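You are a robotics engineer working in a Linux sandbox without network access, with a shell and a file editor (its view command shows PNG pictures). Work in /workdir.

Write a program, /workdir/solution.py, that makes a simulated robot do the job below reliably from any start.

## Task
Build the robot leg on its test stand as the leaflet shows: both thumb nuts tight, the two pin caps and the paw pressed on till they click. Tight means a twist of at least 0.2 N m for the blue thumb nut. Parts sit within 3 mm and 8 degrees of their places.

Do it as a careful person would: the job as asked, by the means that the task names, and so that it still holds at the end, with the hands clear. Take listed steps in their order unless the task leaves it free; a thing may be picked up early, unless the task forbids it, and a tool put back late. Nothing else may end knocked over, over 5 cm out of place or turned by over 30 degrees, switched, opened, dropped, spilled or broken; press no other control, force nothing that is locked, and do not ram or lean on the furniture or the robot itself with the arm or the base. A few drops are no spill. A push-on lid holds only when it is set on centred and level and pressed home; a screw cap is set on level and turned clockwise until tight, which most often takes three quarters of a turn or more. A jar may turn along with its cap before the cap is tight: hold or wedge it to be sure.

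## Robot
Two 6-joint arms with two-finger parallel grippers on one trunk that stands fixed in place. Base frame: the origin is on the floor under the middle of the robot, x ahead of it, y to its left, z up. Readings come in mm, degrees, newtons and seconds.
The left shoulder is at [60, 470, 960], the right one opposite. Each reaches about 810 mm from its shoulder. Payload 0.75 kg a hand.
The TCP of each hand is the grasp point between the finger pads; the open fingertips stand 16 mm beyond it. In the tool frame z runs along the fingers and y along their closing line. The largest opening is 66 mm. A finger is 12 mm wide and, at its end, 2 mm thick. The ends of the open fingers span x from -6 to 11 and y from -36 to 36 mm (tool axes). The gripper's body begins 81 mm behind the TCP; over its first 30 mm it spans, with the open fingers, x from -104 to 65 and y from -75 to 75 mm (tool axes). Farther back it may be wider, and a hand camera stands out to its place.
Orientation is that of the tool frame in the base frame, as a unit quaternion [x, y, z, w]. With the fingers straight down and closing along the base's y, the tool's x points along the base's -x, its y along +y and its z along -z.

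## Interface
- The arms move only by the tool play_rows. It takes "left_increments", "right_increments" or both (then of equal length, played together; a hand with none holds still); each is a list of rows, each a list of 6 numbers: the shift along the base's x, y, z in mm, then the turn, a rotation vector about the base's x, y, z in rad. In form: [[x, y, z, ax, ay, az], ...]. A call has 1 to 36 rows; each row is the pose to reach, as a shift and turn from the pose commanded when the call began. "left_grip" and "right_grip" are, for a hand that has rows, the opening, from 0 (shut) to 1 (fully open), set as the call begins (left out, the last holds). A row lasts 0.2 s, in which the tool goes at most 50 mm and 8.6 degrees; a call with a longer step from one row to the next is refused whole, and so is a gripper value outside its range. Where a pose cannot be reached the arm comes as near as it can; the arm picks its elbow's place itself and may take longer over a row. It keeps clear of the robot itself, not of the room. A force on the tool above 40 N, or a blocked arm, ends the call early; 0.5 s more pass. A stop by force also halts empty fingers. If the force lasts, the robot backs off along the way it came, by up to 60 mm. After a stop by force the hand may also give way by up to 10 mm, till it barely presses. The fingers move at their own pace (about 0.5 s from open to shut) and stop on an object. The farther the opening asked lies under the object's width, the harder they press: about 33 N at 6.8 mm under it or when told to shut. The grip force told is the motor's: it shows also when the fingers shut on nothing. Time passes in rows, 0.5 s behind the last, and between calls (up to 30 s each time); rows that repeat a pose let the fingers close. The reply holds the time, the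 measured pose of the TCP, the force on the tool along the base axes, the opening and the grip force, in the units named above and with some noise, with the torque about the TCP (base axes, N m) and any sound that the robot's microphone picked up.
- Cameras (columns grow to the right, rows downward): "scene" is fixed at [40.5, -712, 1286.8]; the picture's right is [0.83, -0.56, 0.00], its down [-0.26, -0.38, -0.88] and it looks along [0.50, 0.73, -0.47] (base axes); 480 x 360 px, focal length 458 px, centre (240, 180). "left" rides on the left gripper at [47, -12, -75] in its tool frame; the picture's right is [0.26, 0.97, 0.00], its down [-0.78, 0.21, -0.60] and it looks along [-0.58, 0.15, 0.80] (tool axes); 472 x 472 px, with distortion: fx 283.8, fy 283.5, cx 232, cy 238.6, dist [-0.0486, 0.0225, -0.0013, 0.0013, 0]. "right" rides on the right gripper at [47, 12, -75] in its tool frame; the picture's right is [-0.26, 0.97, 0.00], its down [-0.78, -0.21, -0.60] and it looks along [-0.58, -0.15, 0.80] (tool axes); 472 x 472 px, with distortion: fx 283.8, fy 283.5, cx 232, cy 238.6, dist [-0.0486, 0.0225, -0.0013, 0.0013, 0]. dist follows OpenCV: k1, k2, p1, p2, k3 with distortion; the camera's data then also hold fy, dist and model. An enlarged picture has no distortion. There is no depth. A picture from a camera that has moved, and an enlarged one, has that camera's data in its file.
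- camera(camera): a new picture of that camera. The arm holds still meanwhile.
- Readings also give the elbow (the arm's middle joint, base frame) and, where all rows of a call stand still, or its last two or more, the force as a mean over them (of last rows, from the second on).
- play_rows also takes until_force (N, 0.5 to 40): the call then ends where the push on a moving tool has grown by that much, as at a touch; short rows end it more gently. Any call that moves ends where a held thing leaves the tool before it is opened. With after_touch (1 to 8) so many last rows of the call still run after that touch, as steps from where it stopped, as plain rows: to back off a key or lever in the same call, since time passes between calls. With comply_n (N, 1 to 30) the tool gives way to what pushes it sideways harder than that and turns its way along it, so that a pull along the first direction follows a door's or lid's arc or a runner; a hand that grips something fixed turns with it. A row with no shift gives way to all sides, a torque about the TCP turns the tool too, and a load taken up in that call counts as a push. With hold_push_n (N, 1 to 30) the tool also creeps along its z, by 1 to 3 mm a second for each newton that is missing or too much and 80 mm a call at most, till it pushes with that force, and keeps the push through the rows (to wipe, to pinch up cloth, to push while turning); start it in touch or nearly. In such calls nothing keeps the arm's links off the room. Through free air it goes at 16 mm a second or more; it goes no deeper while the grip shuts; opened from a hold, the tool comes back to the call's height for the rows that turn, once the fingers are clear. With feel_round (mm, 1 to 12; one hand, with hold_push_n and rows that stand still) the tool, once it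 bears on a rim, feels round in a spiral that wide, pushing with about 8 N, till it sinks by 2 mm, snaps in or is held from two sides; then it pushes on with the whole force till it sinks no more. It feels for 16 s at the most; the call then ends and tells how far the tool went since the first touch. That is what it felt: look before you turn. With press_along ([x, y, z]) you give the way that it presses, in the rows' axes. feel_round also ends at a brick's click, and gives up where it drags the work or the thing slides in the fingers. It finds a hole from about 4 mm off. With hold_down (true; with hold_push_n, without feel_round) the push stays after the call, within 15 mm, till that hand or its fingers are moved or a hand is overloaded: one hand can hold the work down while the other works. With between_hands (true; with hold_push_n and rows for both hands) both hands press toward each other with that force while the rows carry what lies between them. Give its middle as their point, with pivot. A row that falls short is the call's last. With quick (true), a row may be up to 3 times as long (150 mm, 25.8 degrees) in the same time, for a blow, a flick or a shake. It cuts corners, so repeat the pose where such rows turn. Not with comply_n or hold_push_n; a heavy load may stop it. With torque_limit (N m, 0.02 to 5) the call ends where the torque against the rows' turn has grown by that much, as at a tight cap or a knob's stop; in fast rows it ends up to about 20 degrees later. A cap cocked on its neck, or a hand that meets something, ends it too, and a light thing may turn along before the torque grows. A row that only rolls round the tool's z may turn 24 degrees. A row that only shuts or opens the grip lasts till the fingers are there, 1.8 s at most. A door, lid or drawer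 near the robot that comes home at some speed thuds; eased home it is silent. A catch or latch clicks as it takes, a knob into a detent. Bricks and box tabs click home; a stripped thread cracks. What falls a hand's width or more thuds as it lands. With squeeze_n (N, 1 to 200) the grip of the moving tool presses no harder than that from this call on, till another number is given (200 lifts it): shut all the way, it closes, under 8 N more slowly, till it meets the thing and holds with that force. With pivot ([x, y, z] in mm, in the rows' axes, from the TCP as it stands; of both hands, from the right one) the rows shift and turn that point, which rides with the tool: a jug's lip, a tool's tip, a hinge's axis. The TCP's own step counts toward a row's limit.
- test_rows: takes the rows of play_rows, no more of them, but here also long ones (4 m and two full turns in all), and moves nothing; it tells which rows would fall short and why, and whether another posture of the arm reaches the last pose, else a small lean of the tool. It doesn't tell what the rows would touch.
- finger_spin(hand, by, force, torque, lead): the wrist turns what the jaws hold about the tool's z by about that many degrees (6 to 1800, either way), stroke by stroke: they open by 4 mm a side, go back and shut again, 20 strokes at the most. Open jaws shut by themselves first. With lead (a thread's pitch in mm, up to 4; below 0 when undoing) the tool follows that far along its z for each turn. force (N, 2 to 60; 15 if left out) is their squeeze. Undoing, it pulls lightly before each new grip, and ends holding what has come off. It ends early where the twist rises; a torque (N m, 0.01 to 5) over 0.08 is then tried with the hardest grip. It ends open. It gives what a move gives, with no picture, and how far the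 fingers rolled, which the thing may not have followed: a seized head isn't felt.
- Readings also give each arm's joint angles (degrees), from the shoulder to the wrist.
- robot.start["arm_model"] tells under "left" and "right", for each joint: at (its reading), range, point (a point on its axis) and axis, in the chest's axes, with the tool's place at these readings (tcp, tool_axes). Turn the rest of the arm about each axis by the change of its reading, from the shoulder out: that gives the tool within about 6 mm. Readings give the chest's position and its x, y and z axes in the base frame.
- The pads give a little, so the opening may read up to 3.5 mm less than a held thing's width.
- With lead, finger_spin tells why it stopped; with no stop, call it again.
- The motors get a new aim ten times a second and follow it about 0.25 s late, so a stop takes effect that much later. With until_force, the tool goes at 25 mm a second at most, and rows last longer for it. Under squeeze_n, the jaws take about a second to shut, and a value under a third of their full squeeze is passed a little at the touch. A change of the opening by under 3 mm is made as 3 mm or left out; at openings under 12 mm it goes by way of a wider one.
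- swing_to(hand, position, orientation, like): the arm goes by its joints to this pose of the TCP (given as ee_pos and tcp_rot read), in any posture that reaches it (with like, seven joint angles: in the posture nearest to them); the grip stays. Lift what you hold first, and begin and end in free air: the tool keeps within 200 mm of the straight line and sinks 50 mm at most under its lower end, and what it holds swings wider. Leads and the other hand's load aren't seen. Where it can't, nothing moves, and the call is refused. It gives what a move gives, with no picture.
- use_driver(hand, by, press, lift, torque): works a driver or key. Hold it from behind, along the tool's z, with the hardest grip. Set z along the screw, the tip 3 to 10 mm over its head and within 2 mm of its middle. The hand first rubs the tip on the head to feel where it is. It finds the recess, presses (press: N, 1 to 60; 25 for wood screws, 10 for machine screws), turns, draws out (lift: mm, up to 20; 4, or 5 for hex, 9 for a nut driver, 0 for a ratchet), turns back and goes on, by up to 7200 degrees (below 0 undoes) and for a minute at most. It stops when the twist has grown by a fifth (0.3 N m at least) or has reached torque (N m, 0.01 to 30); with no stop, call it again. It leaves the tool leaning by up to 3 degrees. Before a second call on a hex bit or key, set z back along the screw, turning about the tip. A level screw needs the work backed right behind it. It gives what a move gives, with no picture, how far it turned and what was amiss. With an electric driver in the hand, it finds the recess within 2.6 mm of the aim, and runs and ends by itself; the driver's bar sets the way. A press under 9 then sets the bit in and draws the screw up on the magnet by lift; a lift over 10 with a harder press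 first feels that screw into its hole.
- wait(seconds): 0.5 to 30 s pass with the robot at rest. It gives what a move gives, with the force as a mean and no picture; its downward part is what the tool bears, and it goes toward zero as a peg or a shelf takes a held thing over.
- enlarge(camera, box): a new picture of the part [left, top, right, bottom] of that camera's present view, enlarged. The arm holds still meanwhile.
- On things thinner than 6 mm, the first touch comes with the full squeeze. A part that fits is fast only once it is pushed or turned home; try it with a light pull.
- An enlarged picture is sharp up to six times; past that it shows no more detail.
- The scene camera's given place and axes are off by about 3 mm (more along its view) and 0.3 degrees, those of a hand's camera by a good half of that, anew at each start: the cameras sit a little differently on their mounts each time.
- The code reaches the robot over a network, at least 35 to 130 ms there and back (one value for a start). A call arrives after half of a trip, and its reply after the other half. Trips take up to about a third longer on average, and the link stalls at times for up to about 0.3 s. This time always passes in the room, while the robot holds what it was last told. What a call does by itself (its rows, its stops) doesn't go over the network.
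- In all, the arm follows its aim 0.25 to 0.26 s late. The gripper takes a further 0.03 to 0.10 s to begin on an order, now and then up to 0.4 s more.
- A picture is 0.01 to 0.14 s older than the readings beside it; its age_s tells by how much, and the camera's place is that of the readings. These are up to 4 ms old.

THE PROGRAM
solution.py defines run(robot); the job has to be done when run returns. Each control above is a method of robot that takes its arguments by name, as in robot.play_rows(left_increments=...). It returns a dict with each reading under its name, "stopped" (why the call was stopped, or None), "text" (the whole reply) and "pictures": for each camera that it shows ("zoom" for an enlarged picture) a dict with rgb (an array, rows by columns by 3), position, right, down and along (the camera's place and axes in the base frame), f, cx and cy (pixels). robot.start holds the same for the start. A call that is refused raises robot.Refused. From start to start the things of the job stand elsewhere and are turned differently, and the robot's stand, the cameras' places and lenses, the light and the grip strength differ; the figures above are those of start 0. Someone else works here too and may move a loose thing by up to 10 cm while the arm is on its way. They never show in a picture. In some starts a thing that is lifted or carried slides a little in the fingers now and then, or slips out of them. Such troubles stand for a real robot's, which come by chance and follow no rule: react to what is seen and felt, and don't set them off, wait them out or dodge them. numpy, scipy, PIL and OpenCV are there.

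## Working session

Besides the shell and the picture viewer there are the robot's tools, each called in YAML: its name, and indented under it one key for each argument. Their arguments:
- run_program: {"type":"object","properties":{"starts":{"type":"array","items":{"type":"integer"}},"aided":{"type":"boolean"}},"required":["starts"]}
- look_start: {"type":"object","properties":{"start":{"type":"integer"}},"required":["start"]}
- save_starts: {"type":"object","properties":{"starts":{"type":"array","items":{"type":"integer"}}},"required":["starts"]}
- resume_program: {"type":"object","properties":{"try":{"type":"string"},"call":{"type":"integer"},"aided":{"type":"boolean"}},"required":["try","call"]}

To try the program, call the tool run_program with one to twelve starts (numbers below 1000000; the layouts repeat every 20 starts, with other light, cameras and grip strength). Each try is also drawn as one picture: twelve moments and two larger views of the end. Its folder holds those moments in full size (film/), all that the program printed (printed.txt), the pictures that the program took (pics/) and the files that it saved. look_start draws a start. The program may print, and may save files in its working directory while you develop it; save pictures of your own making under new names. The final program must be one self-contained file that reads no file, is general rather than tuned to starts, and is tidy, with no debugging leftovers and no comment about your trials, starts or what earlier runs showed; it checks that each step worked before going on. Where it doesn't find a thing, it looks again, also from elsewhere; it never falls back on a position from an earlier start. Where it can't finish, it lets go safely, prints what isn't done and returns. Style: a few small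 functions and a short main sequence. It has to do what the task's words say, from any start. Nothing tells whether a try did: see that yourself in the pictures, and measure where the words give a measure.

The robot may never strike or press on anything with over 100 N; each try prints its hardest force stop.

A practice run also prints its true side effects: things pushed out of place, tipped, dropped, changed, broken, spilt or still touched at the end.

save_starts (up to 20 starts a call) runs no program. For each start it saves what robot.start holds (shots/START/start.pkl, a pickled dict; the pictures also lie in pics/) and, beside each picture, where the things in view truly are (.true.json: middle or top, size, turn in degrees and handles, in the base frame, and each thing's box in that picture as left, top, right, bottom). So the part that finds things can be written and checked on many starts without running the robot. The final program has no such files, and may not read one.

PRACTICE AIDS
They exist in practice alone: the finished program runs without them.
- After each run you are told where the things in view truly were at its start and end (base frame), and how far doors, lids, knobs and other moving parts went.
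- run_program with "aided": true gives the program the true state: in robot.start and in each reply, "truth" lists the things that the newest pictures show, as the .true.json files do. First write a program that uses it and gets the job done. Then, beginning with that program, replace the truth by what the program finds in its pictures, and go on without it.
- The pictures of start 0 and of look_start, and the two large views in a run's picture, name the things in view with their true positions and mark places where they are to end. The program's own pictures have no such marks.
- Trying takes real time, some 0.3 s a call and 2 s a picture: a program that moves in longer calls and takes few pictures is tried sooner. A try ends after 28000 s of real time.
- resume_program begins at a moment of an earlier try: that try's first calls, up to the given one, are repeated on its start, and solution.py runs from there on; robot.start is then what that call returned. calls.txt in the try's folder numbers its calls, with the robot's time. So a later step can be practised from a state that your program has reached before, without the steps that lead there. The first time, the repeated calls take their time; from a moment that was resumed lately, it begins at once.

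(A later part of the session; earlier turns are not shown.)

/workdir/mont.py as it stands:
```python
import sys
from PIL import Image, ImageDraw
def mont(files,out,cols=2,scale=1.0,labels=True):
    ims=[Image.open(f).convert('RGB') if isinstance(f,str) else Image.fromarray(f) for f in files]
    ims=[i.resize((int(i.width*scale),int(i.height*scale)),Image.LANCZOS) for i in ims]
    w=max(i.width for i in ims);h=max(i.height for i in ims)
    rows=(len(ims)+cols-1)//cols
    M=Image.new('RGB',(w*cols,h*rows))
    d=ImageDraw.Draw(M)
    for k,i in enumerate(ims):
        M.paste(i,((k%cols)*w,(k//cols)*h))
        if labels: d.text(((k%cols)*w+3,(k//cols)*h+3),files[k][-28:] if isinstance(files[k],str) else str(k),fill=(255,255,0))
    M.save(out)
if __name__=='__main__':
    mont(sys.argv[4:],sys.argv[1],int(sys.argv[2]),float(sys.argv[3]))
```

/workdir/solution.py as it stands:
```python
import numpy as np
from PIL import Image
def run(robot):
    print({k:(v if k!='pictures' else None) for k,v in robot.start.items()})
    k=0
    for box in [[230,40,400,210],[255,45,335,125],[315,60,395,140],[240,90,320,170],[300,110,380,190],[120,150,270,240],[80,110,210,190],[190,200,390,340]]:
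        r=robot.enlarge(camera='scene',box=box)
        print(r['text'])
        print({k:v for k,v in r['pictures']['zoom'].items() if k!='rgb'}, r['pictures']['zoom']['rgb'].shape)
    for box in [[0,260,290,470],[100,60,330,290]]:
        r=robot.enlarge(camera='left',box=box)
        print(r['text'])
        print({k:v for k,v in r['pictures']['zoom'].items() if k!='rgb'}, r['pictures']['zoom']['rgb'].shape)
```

View /workdir/v/a.png

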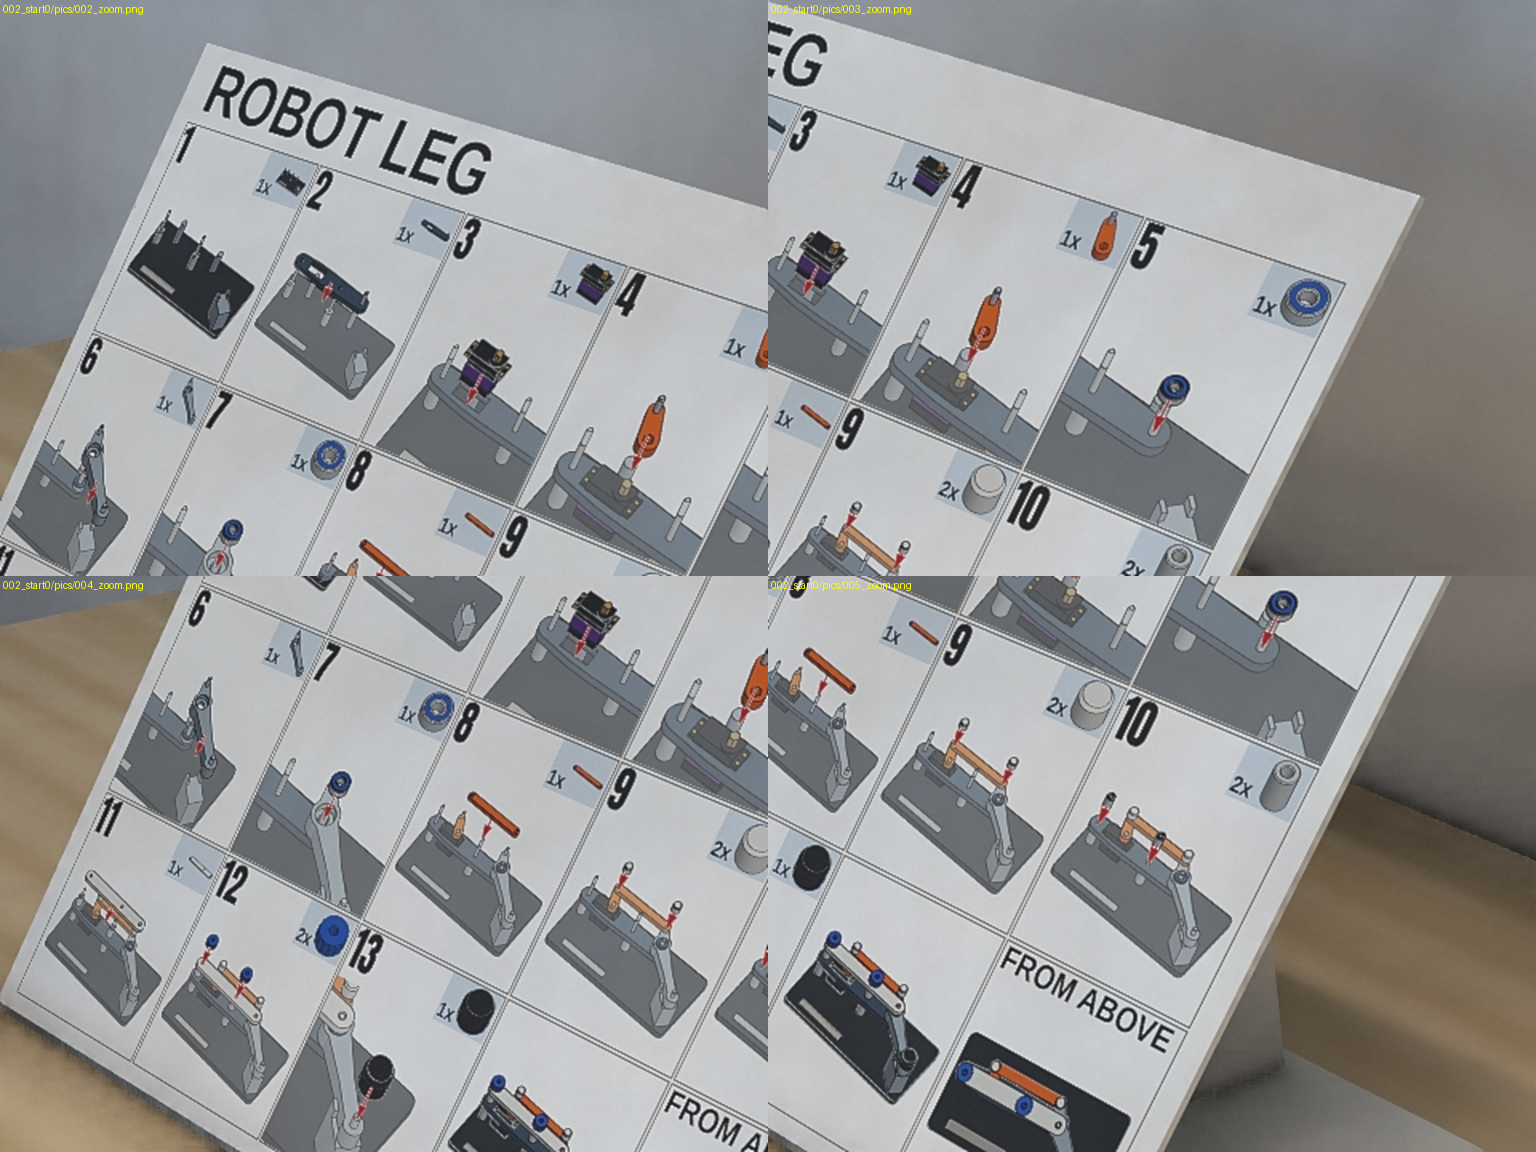

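View /workdir/v/b.png

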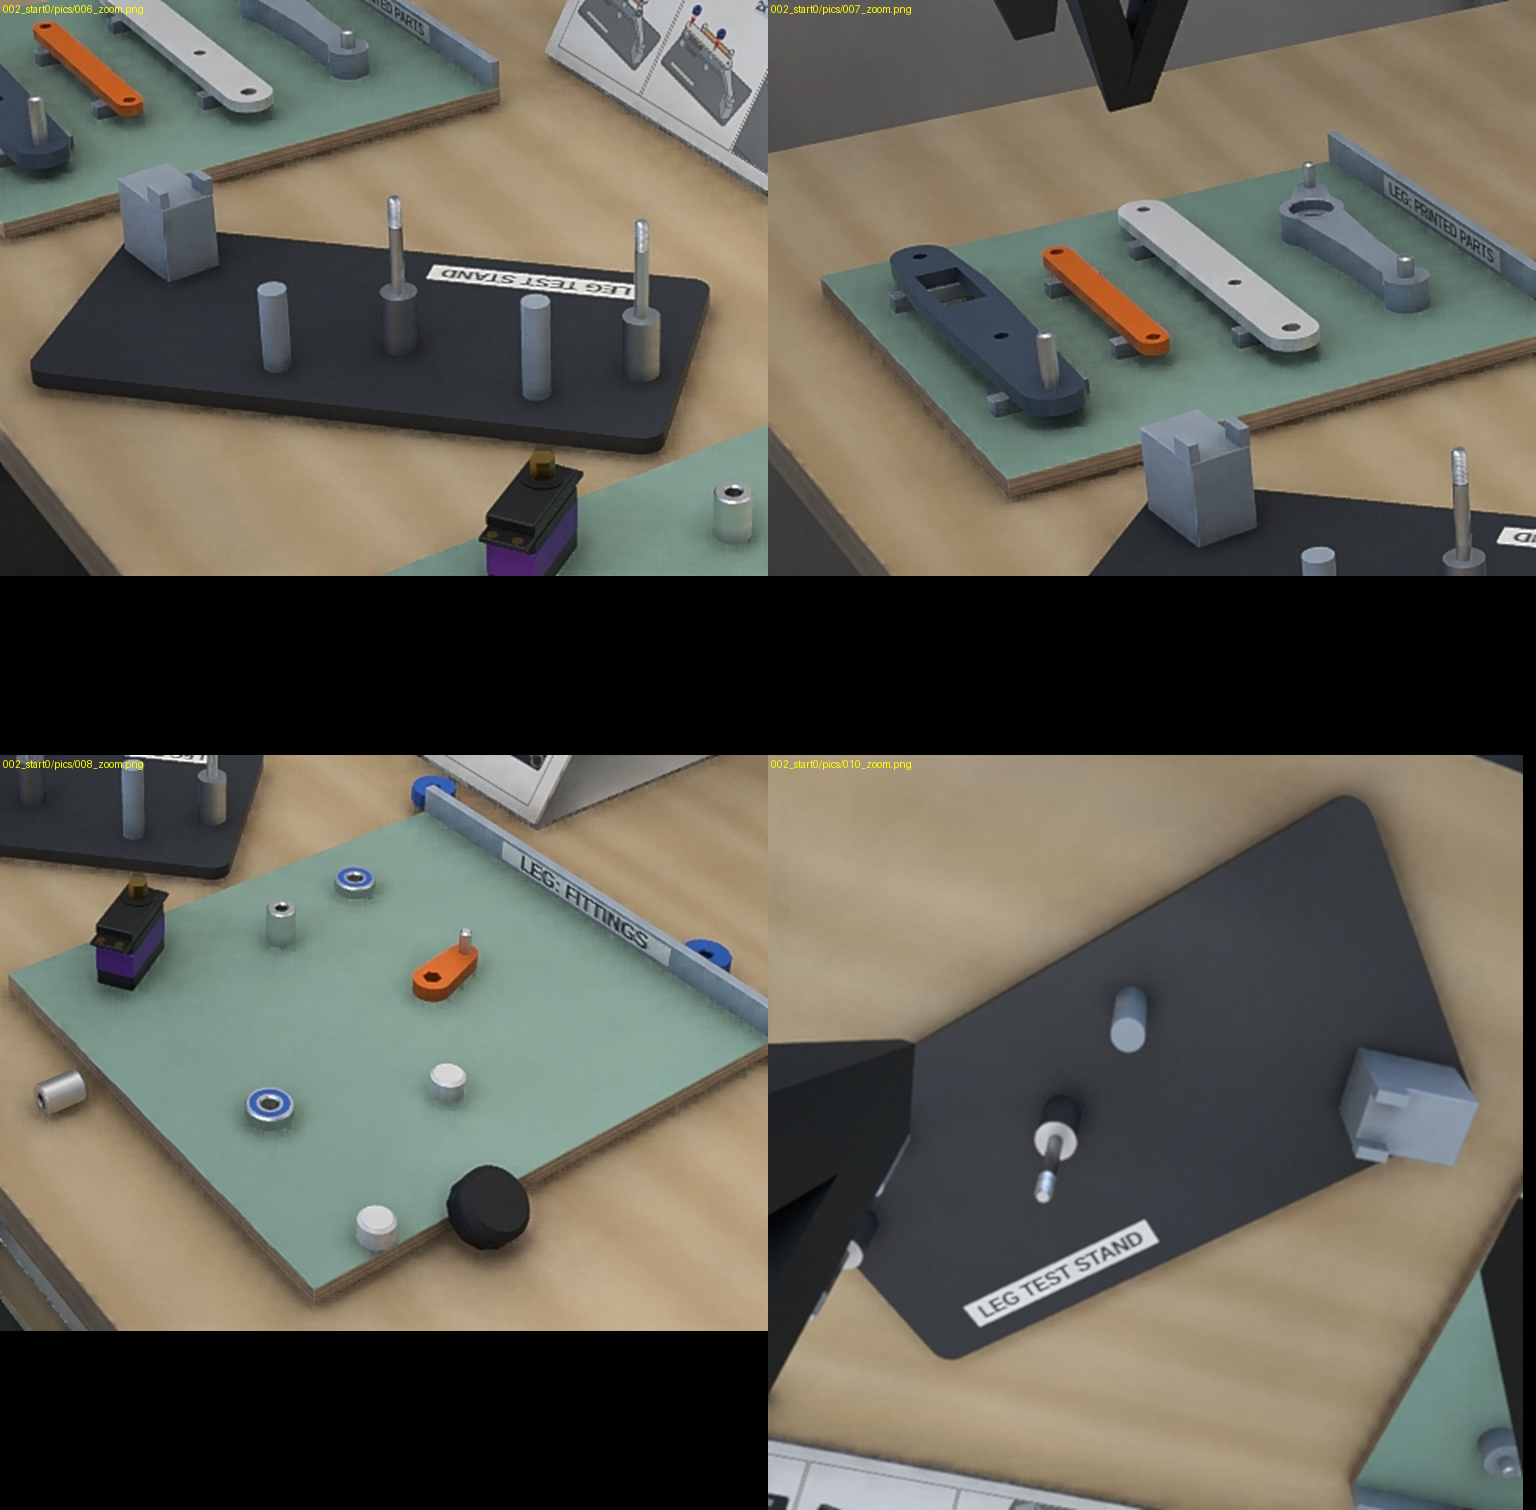

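```bash
cd /workdir; python3 mont.py v/a.png 4 1.0 shots/{0..11}/pics/000_scene.png; python3 mont.py v/b.png 4 1.0 shots/{12..19}/pics/000_scene.png; python3 - <<'EOF'
import json,pickle
for s in range(20):
    th={}
    for c in ['scene','left','right']:
        for t in json.load(open(f'shots/{s}/pics/000_{c}.true.json'))['things']:
            th[(t['name'],tuple(t['centre']))]=t
    st=pickle.load(open(f'shots/{s}/start.pkl','rb'))
    print(s,len(th),st['chest position'],st['left_ee_pos'],st['right_ee_pos'],st['pictures']['scene']['position'],st['pictures']['scene']['f'])
    print('   ','; '.join(f"{t['name'].split()[-1]} {int(t['centre'][0])},{int(t['centre'][1])},{int(t['centre'][2])} y{int(t['yaw'])}"+(f" T{t['tilt']}" if t['tilt'] else '') for t in th.values()))
EOF
```

```text
0 16 [0.0, 0.1, 959.9] [342.4, 88.5, 1041.7] [260.8, -123.9, 1084.9] [  40.5 -712.  1286.8] 458.4
    stand 461,93,782 y134; frame 396,402,776 y-91; servo 420,-99,773 y33; crank 543,-198,761 y-101; bearing 411,-228,754 y-95; bearing 556,-109,754 y81; shin 586,397,765 y-51; rod 454,401,762 y-91; spacer 495,-124,761 y29; spacer 344,-158,747 y90 T90; cover 510,401,762 y-91; cap 487,-261,756 y-2; cap 403,-312,756 y71; nut 658,-57,747 y-80; nut 662,-259,747 y18; paw 450,-329,756 y-151 T33
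1 16 [0.1, -0.2, 960.1] [343.2, 83.7, 1012.7] [307.1, -176.2, 1096.2] [-205.2 -471.8 1412.8] 482.0
    stand 477,41,782 y-1; frame 348,420,776 y-94; servo 385,-98,773 y-143; crank 475,-144,761 y-58; bearing 491,-213,754 y115; bearing 304,-62,743 y165; shin 537,403,765 y-54; rod 406,415,762 y-94; spacer 318,-249,761 y-108; spacer 470,-96,761 y89; cover 462,411,762 y-94; cap 357,-172,756 y108; cap 319,-285,756 y-19; nut 610,-64,747 y-162; nut 562,-189,758 y-102; paw 495,-290,760 y139
2 16 [-0.0, 0.1, 959.8] [332.8, 119.3, 1019.0] [359.6, -211.9, 998.2] [ 232.4  938.8 1280.4] 412.6
    stand 469,106,782 y-42; frame 406,434,776 y-97; servo 375,-156,773 y159; crank 478,-230,761 y-8; bearing 557,-130,754 y56; bearing 470,-72,754 y-118; shin 594,409,765 y-57; rod 464,427,762 y-97; spacer 351,-201,750 y-53; spacer 376,-238,761 y100; cover 519,421,762 y-97; cap 504,-163,756 y49; cap 341,-293,745 y-89 T180; nut 660,-115,747 y-135; nut 571,-258,758 y-85; paw 422,-327,756 y-143 T41
3 16 [0.1, -0.1, 960.1] [302.2, 184.8, 1084.6] [269.6, -105.2, 1060.0] [ 190.9 1016.3 1168.2] 469.8
    stand 471,170,782 y-172; frame 399,452,776 y-98; servo 530,-200,773 y37; crank 397,26,750 y58; bearing 360,-189,750 y119 T56; bearing 367,-146,754 y7; shin 587,423,765 y-58; rod 457,443,762 y-98; spacer 485,-67,761 y-133; spacer 419,-126,761 y-116; cover 512,436,762 y-98; cap 372,-81,756 y-44; cap 552,-251,756 y32; nut 622,-84,758 y91; nut 610,-249,758 y-4; paw 370,-250,760 y135
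4 16 [0.0, -0.2, 960.2] [284.0, 54.1, 1058.4] [303.0, -182.0, 1087.1] [  28.8 -763.5 1158.4] 494.5
    stand 470,60,782 y-86; frame 351,363,776 y-93; servo 380,-218,773 y-167; crank 374,-264,761 y-87; bearing 492,-307,754 y-158; bearing 341,-112,743 y-8 T180; shin 540,351,765 y-53; rod 409,359,762 y-93; spacer 383,-111,747 y7 T90; spacer 363,-77,750 y112; cover 465,357,762 y-93; cap 494,-265,756 y-98; cap 470,-356,756 y109; nut 595,-97,747 y-84; nut 529,-151,758 y95; paw 384,-328,760 y61
5 16 [0.1, -0.0, 959.8] [336.8, 108.9, 1023.5] [370.7, -276.1, 993.9] [  79.  -746.8 1112. ] 478.7
    stand 505,104,782 y-89; frame 406,431,776 y-100; servo 368,-187,773 y176; crank 428,-260,761 y0; bearing 351,-59,743 y138; bearing 474,-105,754 y26; shin 593,395,765 y-60; rod 463,420,762 y-100; spacer 553,-48,747 y-176 T90; spacer 563,-256,761 y-40; cover 519,411,762 y-100; cap 523,-205,756 y176; cap 549,-301,756 y-56; nut 673,-144,747 y72; nut 659,-259,747 y-19; paw 483,-330,755 y27 T30
6 16 [0.0, -0.0, 960.0] [275.3, 90.9, 1062.2] [360.7, -272.3, 1003.4] [ 105.6 -826.1 1193.2] 444.8
    stand 450,103,782 y171; frame 353,346,776 y-90; servo 479,-304,773 y139; crank 334,-294,761 y-176; bearing 349,-71,743 y158; bearing 437,-109,743 y-93; shin 543,343,765 y-50; rod 411,345,762 y-90; spacer 322,-219,761 y102; spacer 483,-99,747 y-1 T90; cover 467,346,762 y-90; cap 450,-177,756 y-90; cap 433,-353,756 y93; nut 547,-190,758 y31; nut 544,-356,758 y104; paw 372,-366,760 y-170
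7 16 [-0.0, -0.1, 960.2] [375.4, 183.0, 997.9] [358.8, -213.1, 1006.1] [  92.6 -772.6 1208.3] 436.4
    stand 391,108,782 y-86; frame 303,396,776 y-90; servo 384,-127,773 y-29; crank 314,-86,761 y137; bearing 268,11,743 y-171; bearing 368,-196,754 y-126; shin 493,393,765 y-50; rod 361,395,762 y-90; spacer 279,-256,761 y-25; spacer 261,-25,750 y-109; cover 417,396,762 y-90; cap 443,-128,756 y104; cap 348,-309,756 y-106; nut 501,-107,758 y-102; nut 477,-303,758 y-90; paw 275,-301,760 y73
8 16 [0.0, 0.0, 960.2] [338.3, 101.8, 1009.6] [311.1, -168.4, 1074.8] [ 116.5  881.  1107.7] 473.1
    stand 420,67,782 y-166; frame 353,346,776 y-90; servo 492,-303,773 y165; crank 453,-112,758 y-66 T32; bearing 316,-78,743 y146; bearing 368,-64,743 y-85; shin 543,343,765 y-50; rod 411,345,762 y-90; spacer 299,-227,750 y-178; spacer 513,-112,750 y-103; cover 467,346,762 y-90; cap 393,-167,756 y-132; cap 334,-315,756 y0; nut 616,-209,747 y-90; nut 624,-256,747 y-52; paw 358,-384,754 y-22 T24
9 16 [0.1, 0.1, 960.1] [287.8, 23.2, 1047.9] [323.8, -264.8, 1072.2] [ -40.3 -738.1 1301.9] 494.5
    stand 437,15,782 y-1; frame 350,388,776 y-99; servo 410,-179,773 y-81; crank 328,-279,761 y85; bearing 470,-280,754 y135; bearing 302,-231,743 y-29; shin 537,356,765 y-59; rod 407,379,762 y-99; spacer 513,-237,761 y-101; spacer 506,-276,761 y-87; cover 462,370,762 y-99; cap 408,-86,745 y-31 T180; cap 513,-383,745 y124; nut 538,-132,758 y112; nut 522,-334,758 y32; paw 345,-340,760 y-153
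10 16 [-0.0, -0.1, 960.1] [349.8, 47.2, 971.6] [382.9, -249.6, 1010.5] [  42.8 -789.6 1188.8] 473.5
    stand 395,67,782 y-19; frame 349,331,776 y-87; servo 373,-251,773 y39; crank 428,-169,761 y34; bearing 322,-89,743 y-21; bearing 291,-177,743 y-170; shin 538,338,765 y-47; rod 407,333,762 y-87; spacer 498,-265,761 y23; spacer 501,-223,761 y-90; cover 463,337,762 y-87; cap 498,-146,756 y126; cap 545,-381,745 y164; nut 534,-102,747 y-51; nut 639,-247,747 y34; paw 364,-328,760 y121
11 16 [0.1, -0.1, 960.0] [337.0, 105.2, 971.9] [317.7, -155.3, 1057.3] [  50.1  959.9 1221.2] 457.4
    stand 487,150,782 y-82; frame 353,446,776 y-90; servo 453,-172,773 y-12; crank 489,-87,761 y67; bearing 328,22,743 y-86; bearing 378,-213,754 y119; shin 543,443,765 y-50; rod 411,445,762 y-90; spacer 371,-84,761 y-66; spacer 483,-214,761 y140; cover 467,446,762 y-90; cap 323,-99,756 y33; cap 305,-253,745 y89; nut 576,-44,758 y-15; nut 569,-243,758 y138; paw 480,-312,749 y94 T180
12 16 [-0.1, -0.1, 960.1] [287.3, 28.0, 1059.5] [350.0, -228.8, 1058.0] [  79.9 -819.  1203.2] 494.5
    stand 457,69,782 y-22; frame 354,358,776 y-93; servo 334,-97,762 y-47; crank 304,-158,758 y91 T24; bearing 372,-266,754 y-57; bearing 426,-113,749 y-66 T44; shin 543,345,765 y-53; rod 412,354,762 y-93; spacer 299,-189,747 y-95 T90; spacer 353,-305,761 y-63; cover 468,352,762 y-93; cap 508,-180,756 y-19; cap 350,-367,756 y-130; nut 570,-205,758 y137; nut 624,-262,747 y-151; paw 443,-383,755 y-31 T25
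13 16 [-0.1, -0.1, 960.0] [344.7, 74.5, 971.8] [349.2, -229.8, 1083.2] [ 143.2 -842.2 1156.1] 471.5
    stand 545,35,782 y-168; frame 448,350,776 y-95; servo 511,-253,773 y34; crank 395,-278,756 y-116 T17; bearing 590,-212,754 y174; bearing 471,-121,754 y-96; shin 636,330,765 y-55; rod 505,344,762 y-95; spacer 574,-129,761 y84; spacer 572,-257,761 y151; cover 561,340,762 y-95; cap 386,-154,745 y158 T180; cap 622,-384,745 y96; nut 653,-201,758 y78; nut 640,-245,758 y-90; paw 517,-366,760 y-101
14 16 [0.1, -0.1, 960.0] [285.4, 45.4, 1046.6] [357.2, -216.3, 1030.9] [ -25.5 -753.8 1291.3] 494.5
    stand 515,50,782 y-90; frame 397,338,776 y-89; servo 379,-82,762 y28; crank 366,-281,761 y-173; bearing 518,-249,754 y2; bearing 413,-132,754 y-90; shin 586,337,765 y-49; rod 455,338,762 y-89; spacer 377,-133,761 y122; spacer 553,-251,761 y178; cover 511,339,762 y-89; cap 354,-229,745 y155; cap 614,-384,745 y25; nut 614,-111,751 y-66 T55; nut 593,-320,758 y-174; paw 401,-338,760 y-150
15 16 [-0.1, -0.0, 960.0] [330.2, 126.3, 1053.5] [267.9, -110.3, 1084.3] [  35.2 -729.7 1241.1] 444.2
    stand 489,105,782 y-90; frame 355,418,776 y-91; servo 481,-168,773 y32; crank 337,-154,761 y-160; bearing 457,-222,754 y-167; bearing 426,-102,754 y67; shin 545,411,765 y-51; rod 413,416,762 y-91; spacer 326,-106,761 y-174; spacer 374,-43,750 y-115; cover 469,415,762 y-91; cap 329,-5,745 y179; cap 317,-288,756 y78; nut 535,-89,758 y-65; nut 617,-237,747 y106; paw 438,-303,760 y-67
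16 16 [0.0, -0.2, 959.9] [350.3, 35.3, 971.2] [467.0, -335.9, 995.5] [  82.5 -779.5 1245.5] 418.8
    stand 460,72,782 y-168; frame 347,349,776 y-88; servo 413,-279,773 y79; crank 309,-287,759 y88 T30; bearing 510,-178,754 y106; bearing 309,-123,750 y68 T44; shin 537,352,765 y-48; rod 405,350,762 y-88; spacer 512,-130,761 y-165; spacer 390,-216,761 y96; cover 461,353,762 y-88; cap 302,-66,745 y-20; cap 394,-354,756 y-126; nut 566,-101,747 y-92; nut 568,-306,758 y-128; paw 306,-341,756 y-113 T33
17 16 [-0.3, 0.1, 960.0] [273.3, 96.8, 1083.2] [329.7, -124.9, 1014.8] [ 165.9  982.4 1217.7] 453.3
    stand 488,167,782 y-3; frame 399,443,776 y-97; servo 341,-165,762 y122; crank 431,-41,761 y72; bearing 518,-23,754 y-117; bearing 509,-157,754 y89; shin 587,419,765 y-57; rod 456,436,762 y-97; spacer 414,31,750 y42; spacer 428,-104,761 y-119; cover 512,430,762 y-97; cap 350,-73,745 y94; cap 356,-233,748 y91 T90; nut 676,-112,747 y49; nut 621,-259,758 y-77; paw 510,-280,756 y-7 T31
18 16 [-0.1, -0.1, 960.1] [344.2, 78.1, 996.2] [305.8, -178.4, 1061.2] [  14.1 -681.2 1301.3] 491.4
    stand 519,81,782 y-16; frame 402,378,776 y-98; servo 372,-147,773 y41; crank 432,-236,761 y1; bearing 479,-170,754 y17; bearing 564,-130,754 y87; shin 589,349,765 y-58; rod 459,369,762 y-98; spacer 511,-117,761 y-108; spacer 348,-52,750 y-59; cover 515,362,762 y-98; cap 374,-197,756 y-167; cap 467,-343,756 y173; nut 611,-169,758 y161; nut 639,-255,758 y-130; paw 392,-318,760 y-29
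19 16 [0.0, 0.1, 960.1] [284.9, 45.7, 1040.6] [337.3, -246.5, 1064.1] [ 201.2  897.6 1246.8] 449.7
    stand 439,69,782 y-167; frame 353,346,776 y-90; servo 409,-79,765 y89 T75; crank 369,-272,761 y-76; bearing 294,-146,743 y-46 T180; bearing 509,-183,754 y91; shin 543,343,765 y-50; rod 411,345,762 y-90; spacer 423,-310,761 y59; spacer 497,-125,761 y-108; cover 467,346,762 y-90; cap 460,-183,756 y119; cap 574,-376,748 y-2 T90; nut 630,-191,747 y-43; nut 624,-259,747 y163; paw 342,-347,760 y-71
```

View /workdir/v/a.png

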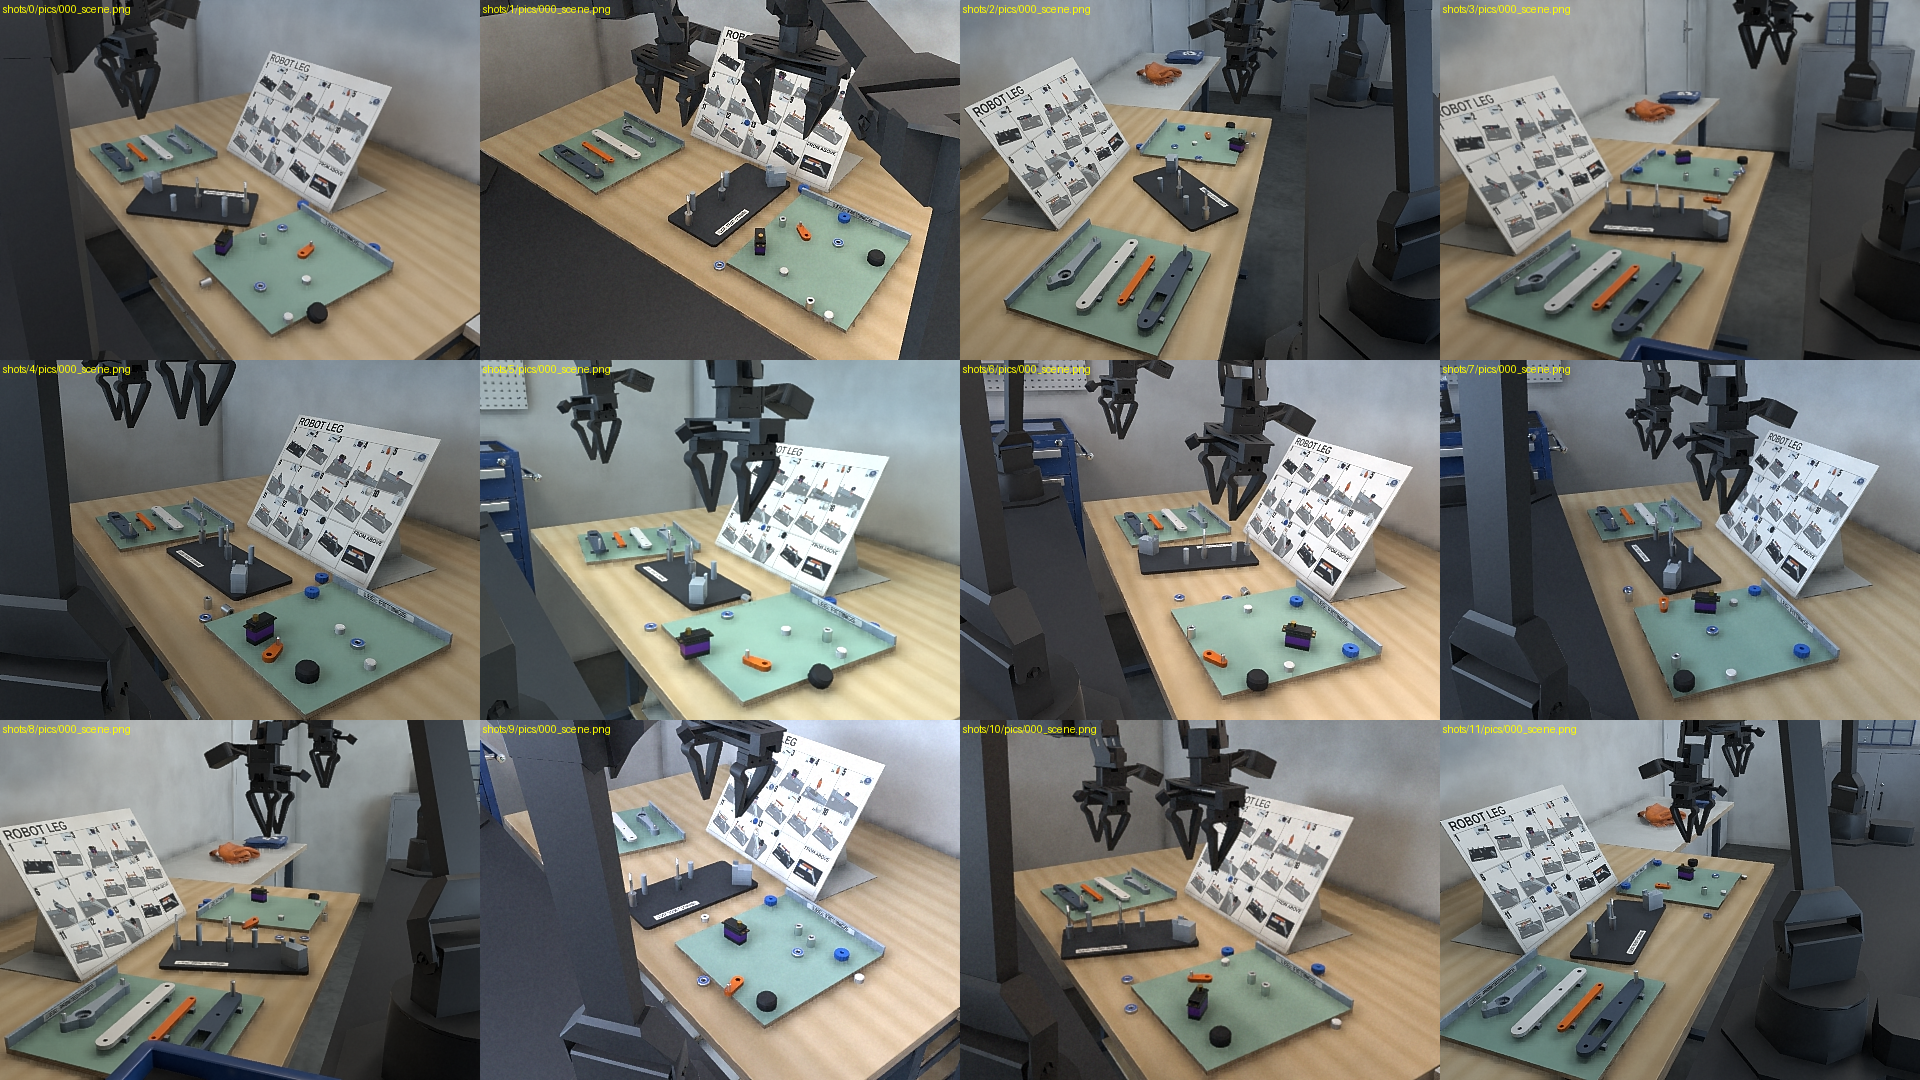

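View /workdir/v/b.png

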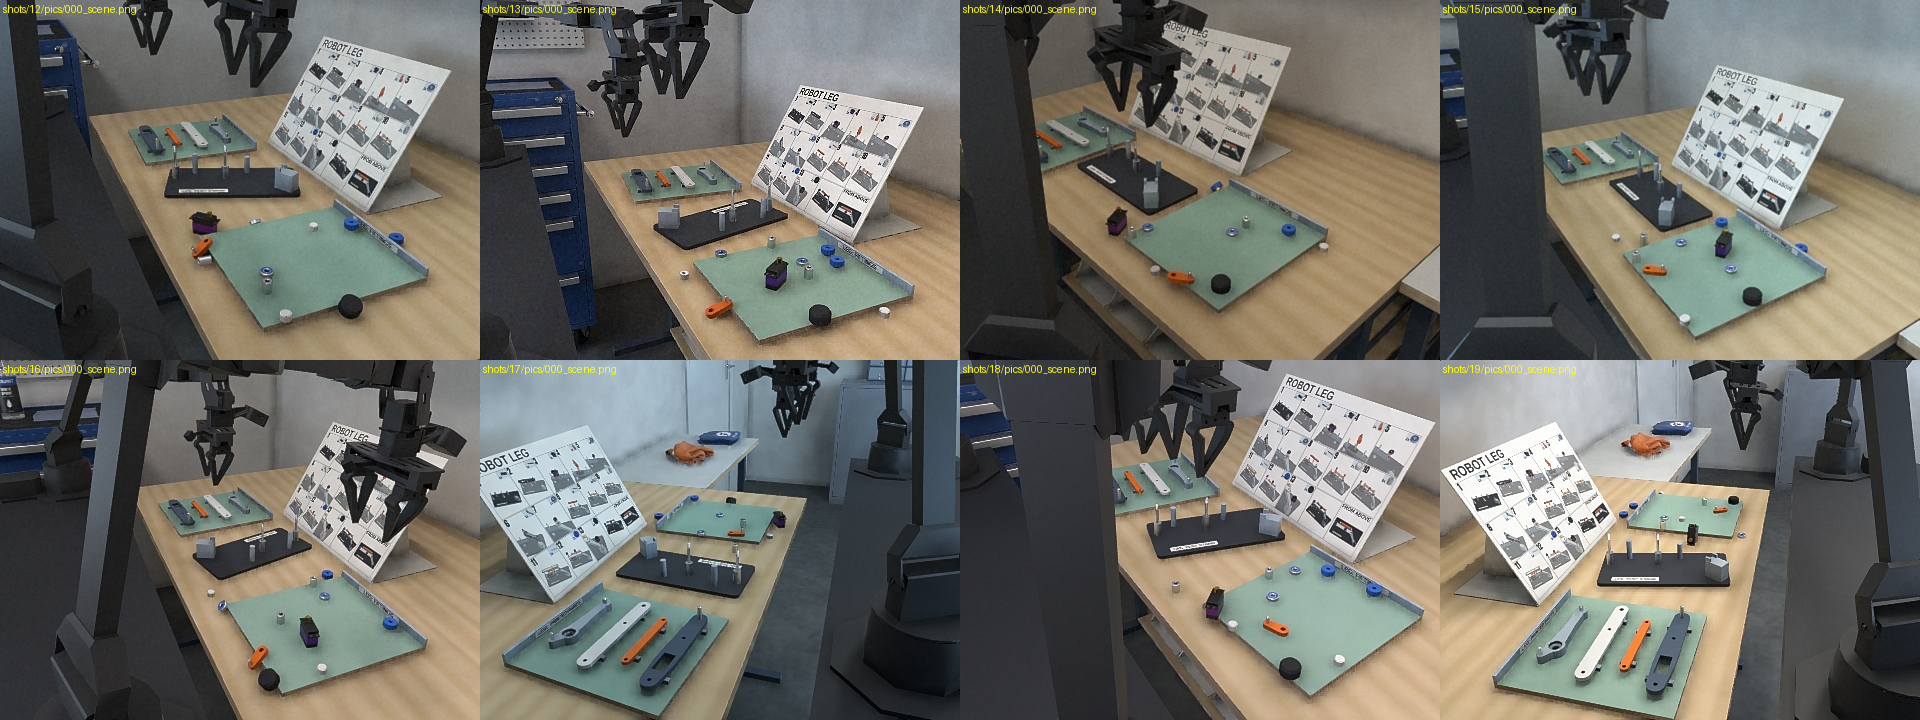

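```bash
cd /workdir; mkdir -p exp; cat > exp/base.py <<'EOF'
import numpy as np, pickle, time, os
from scipy.spatial.transform import Rotation as Rot
np.set_printoptions(precision=2,suppress=True,linewidth=200)
class Log:
    def __init__(s,robot):
        s.r=robot; s.start=robot.start; s.Refused=robot.Refused; s.log=[('start',{},s.strip(robot.start))]
    def strip(s,r):
        d=dict(r)
        if d.get('pictures'): d['pictures']={k:{a:b for a,b in v.items() if a!='rgb'} for k,v in d['pictures'].items()}
        return d
    def __getattr__(s,n):
        f=getattr(s.r,n)
        def g(**k):
            t=time.time(); r=f(**k); d=s.strip(r); d['real']=time.time()-t; s.log.append((n,k,d)); return r
        return g
    def save(s): pickle.dump(s.log,open('log.pkl','wb'))
R0=np.diag([-1.,1,-1])
def rv(v): return Rot.from_rotvec(v).as_matrix()
def down(yaw,tilt=0): return rv([0,0,np.radians(yaw)])@rv([0,-np.radians(tilt),0])@R0
class Arm:
    def __init__(s,robot,h):
        s.r=robot;s.h=h;s.take(robot.start);s.cp=s.p.copy();s.cR=s.R.copy()
    def take(s,r):
        s.last=r;s.p=np.array(r[s.h+'_ee_pos']);s.R=Rot.from_quat(r[s.h+'_tcp_rot']).as_matrix();s.q=np.array(r[s.h+'_joint angles']);s.f=np.array(r[s.h+'_force'])
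    def move(s,p,R=None,step=30,astep=7,hold=2,grip=None,**k):
        p=np.array(p,float);R=s.cR if R is None else R
        d=p-s.cp;w=Rot.from_matrix(R@s.cR.T).as_rotvec()
        n=max(1,int(np.ceil(max(np.linalg.norm(d)/step,np.degrees(np.linalg.norm(w))/astep))))
        rows=[list(np.r_[d,w]*min(1,(i+1)/n)) for i in range(n+hold)]
        k[s.h+'_increments']=rows
        if grip is not None:k[s.h+'_grip']=grip
        r=s.r.play_rows(**k);s.take(r);s.cp=p;s.cR=R
        return r
    def err(s): return np.r_[s.p-s.cp,np.degrees(Rot.from_matrix(s.R@s.cR.T).as_rotvec())]
    def show(s,t=''): print(t,s.h,'t',s.last['time_s'],'p',s.p,'err',s.err(),'f',s.f,'q',s.q,s.last['stopped'])
EOF
cat > exp/e1.py <<'EOF'
def run(robot):
    print(os.getcwd(), os.path.exists('/workdir/exp'), os.cpu_count())
    robot=Log(robot)
    try:
        L=Arm(robot,'left');R=Arm(robot,'right')
        r=R.move([300,-300,1000],down(0));R.show();print(r['text'],list(r['pictures']))
        for p,y,t in [([400,100,930],0,0),([380,200,930],-40,0),([400,400,900],0,0),([430,400,900],-90,0),([430,400,900],0,0),([430,400,900],90,0),([430,400,900],0,0),([430,100,900],-45,20)]:
            r=L.move(p,down(y,t));L.show()
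            robot.camera(camera='left')
        r=robot.wait(seconds=2);L.take(r);L.show('wait')
        for k in range(12):
            L.move(L.cp+[1,0,0]);L.show('x+')
        for k in range(12):
            L.move(L.cp+[-1,0,0]);L.show('x-')
        for k in range(10):
            L.move(L.cp+[0,0,1]);L.show('z+')
        for k in range(10):
            L.move(L.cp+[0,0,-1]);L.show('z-')
        print([(n,round(d.get('real',0),2)) for n,k,d in robot.log])
    finally: robot.save()
EOF
cat exp/base.py exp/e1.py > solution.py
```

```text
(no output)
```

run_program:
  starts: [0]

```text
start 0: the program ran to its end; ended at 85 s after 62 calls; force stops 0; side effects: none; picture: runs/003_start0/film.png
truly, at the start (base frame, mm): leg test stand middle [461.0, 93.0, 782.0], turned 134.0 degrees; dark thigh frame middle [396.0, 402.0, 776.0], turned -91.0 degrees; purple knee servo middle [420.0, -99.0, 773.0], turned 33.0 degrees; orange crank middle [543.0, -198.0, 761.0], turned -101.0 degrees; small knee bearing middle [411.0, -228.0, 754.0], turned -95.0 degrees; small knee bearing middle [556.0, -109.0, 754.0], turned 81.0 degrees; pale shin middle [586.0, 397.0, 765.0], turned -51.0 degrees; orange link rod middle [454.0, 401.0, 762.0], turned -91.0 degrees; aluminium spacer middle [495.0, -124.0, 761.0], turned 29.0 degrees; aluminium spacer middle [344.0, -158.0, 747.0], turned 90.0 degrees; white thigh cover middle [510.0, 401.0, 762.0], turned -91.0 degrees; white pin cap middle [487.0, -261.0, 756.0], turned -2.0 degrees; white pin cap middle [403.0, -312.0, 756.0], turned 71.0 degrees; blue thumb nut middle [658.0, -57.0, 747.0], turned -80.0 degrees; blue thumb nut middle [662.0, -259.0, 747.0], turned 18.0 degrees; black rubber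 paw middle [450.0, -329.0, 756.0], turned -151.0 degrees
truly, at the end (base frame, mm): leg test stand middle [461.0, 93.0, 782.0], turned 134.0 degrees; dark thigh frame middle [396.0, 402.0, 776.0], turned -91.0 degrees; purple knee servo middle [420.0, -99.0, 773.0], turned 33.0 degrees; orange crank middle [543.0, -198.0, 761.0], turned -101.0 degrees; small knee bearing middle [411.0, -228.0, 754.0], turned -95.0 degrees; small knee bearing middle [556.0, -109.0, 754.0], turned 81.0 degrees; orange link rod middle [454.0, 401.0, 762.0], turned -91.0 degrees; aluminium spacer middle [495.0, -124.0, 761.0], turned 29.0 degrees; aluminium spacer middle [344.0, -158.0, 747.0], turned 90.0 degrees; white thigh cover middle [510.0, 401.0, 762.0], turned -91.0 degrees; white pin cap middle [487.0, -261.0, 756.0], turned -2.0 degrees; white pin cap middle [403.0, -312.0, 756.0], turned 71.0 degrees; blue thumb nut middle [658.0, -57.0, 747.0], turned -80.0 degrees; blue thumb nut middle [662.0, -259.0, 747.0], turned 18.0 degrees; black rubber paw middle [450.0, -329.0, 756.0], turned -151.0 degrees; leg frame board middle [498.0, 400.0, 753.0], turned -91.0 degrees
43  2.14  0.02] f [-0.4 -0.4 -2.3] q [44.3 24.7  0.  88.7  1.8 48.4 -1.6] None
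z- left t 75.9 p [427.5 104.9 899.1] err [-2.5   4.9  -7.9   0.19  1.85 -0.02] f [ 2.9 -2.1 -1. ] q [44.3 24.7  0.  88.7  1.8 48.2 -1.6] None
z- left t 77.1 p [427.7 104.6 899.4] err [-2.3   4.6  -6.6   0.19  1.85 -0.02] f [ 2.7 -2.9 -0.8] q [44.3 24.7  0.  88.7  1.8 48.1 -1.6] None
z- left t 78.3 p [428.4 104.3 899.5] err [-1.6   4.3  -5.5   0.    1.69 -0.02] f [ 1.5 -2.  -0.5] q [44.3 24.7  0.  88.7  1.8 47.9 -1.6] None
z- left t 79.5 p [428.6 104.  899.7] err [-1.4   4.   -4.3  -0.08  1.48 -0.01] f [ 2.4 -2.2 -0.9] q [44.3 24.7  0.  88.7  1.8 47.7 -1.6] None
z- left t 80.8 p [428.7 103.8 899.8] err [-1.3   3.8  -3.2  -0.08  1.48 -0.01] f [ 1.7 -2.  -0.6] q [44.3 24.7  0.  88.7  1.8 47.6 -1.6] None
z- left t 82.0 p [428.9 103.6 899.9] err [-1.1   3.6  -2.1  -0.13  1.37  0.  ] f [ 1.2 -2.   0.3] q [44.3 24.7  0.  88.7  1.8 47.5 -1.6] None
z- left t 83.2 p [429.3 103.1 900.1] err [-0.7   3.1  -0.9  -0.33  1.19 -0.04] f [ 2.6 -1.3  0.7] q [44.3 24.6  0.  88.8  1.8 47.2 -1.6] None
z- left t 84.5 p [429.4 102.9 900. ] err [-0.6   2.9   0.   -0.47  1.13 -0.05] f [ 0.6 -1.8  1.3] q [44.3 24.6  0.  88.8  1.8 47.1 -1.6] None
[('start', 0), ('play_rows', 0.59), ('play_rows', 0.48), ('camera', 0.43), ('play_rows', 0.55), ('camera', 0.51), ('play_rows', 0.57), ('camera', 0.4), ('play_rows', 0.83), ('camera', 0.53), ('play_rows', 0.77), ('camera', 0.4), ('play_rows', 0.88), ('camera', 0.47), ('play_rows', 0.87), ('camera', 0.37), ('play_rows', 0.74), ('camera', 0.46), ('wait', 0.55), ('play_rows', 0.29), ('play_rows', 0.28), ('play_rows', 0.34), ('play_rows', 0.28), ('play_rows', 0.27), ('play_rows', 0.29), ('play_rows', 0.26), ('play_rows', 0.37), ('play_rows', 0.33), ('play_rows', 0.33), ('play_rows', 0.34), ('play_rows', 0.36), ('play_rows', 0.41), ('play_rows', 0.34), ('play_rows',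 0.35), ('play_rows', 0.28), ('play_rows', 0.27), ('play_rows', 0.36), ('play_rows', 0.3), ('play_rows', 0.29), ('play_rows', 0.28), ('play_rows', 0.28), ('play_rows', 0.38), ('play_rows', 0.29), ('play_rows', 0.29), ('play_rows', 0.27), ('play_rows', 0.27), ('play_rows', 0.35), ('play_rows', 0.28), ('play_rows', 0.27), ('play_rows', 0.28), ('play_rows', 0.27), ('play_rows', 0.38), ('play_rows', 0.27), ('play_rows', 0.27), ('play_rows', 0.28), ('play_rows', 0.27), ('play_rows', 0.36), ('play_rows', 0.27), ('play_rows', 0.26), ('play_rows', 0.26), ('play_rows', 0.27), ('play_rows', 0.35), ('play_rows', 0.27)]
```

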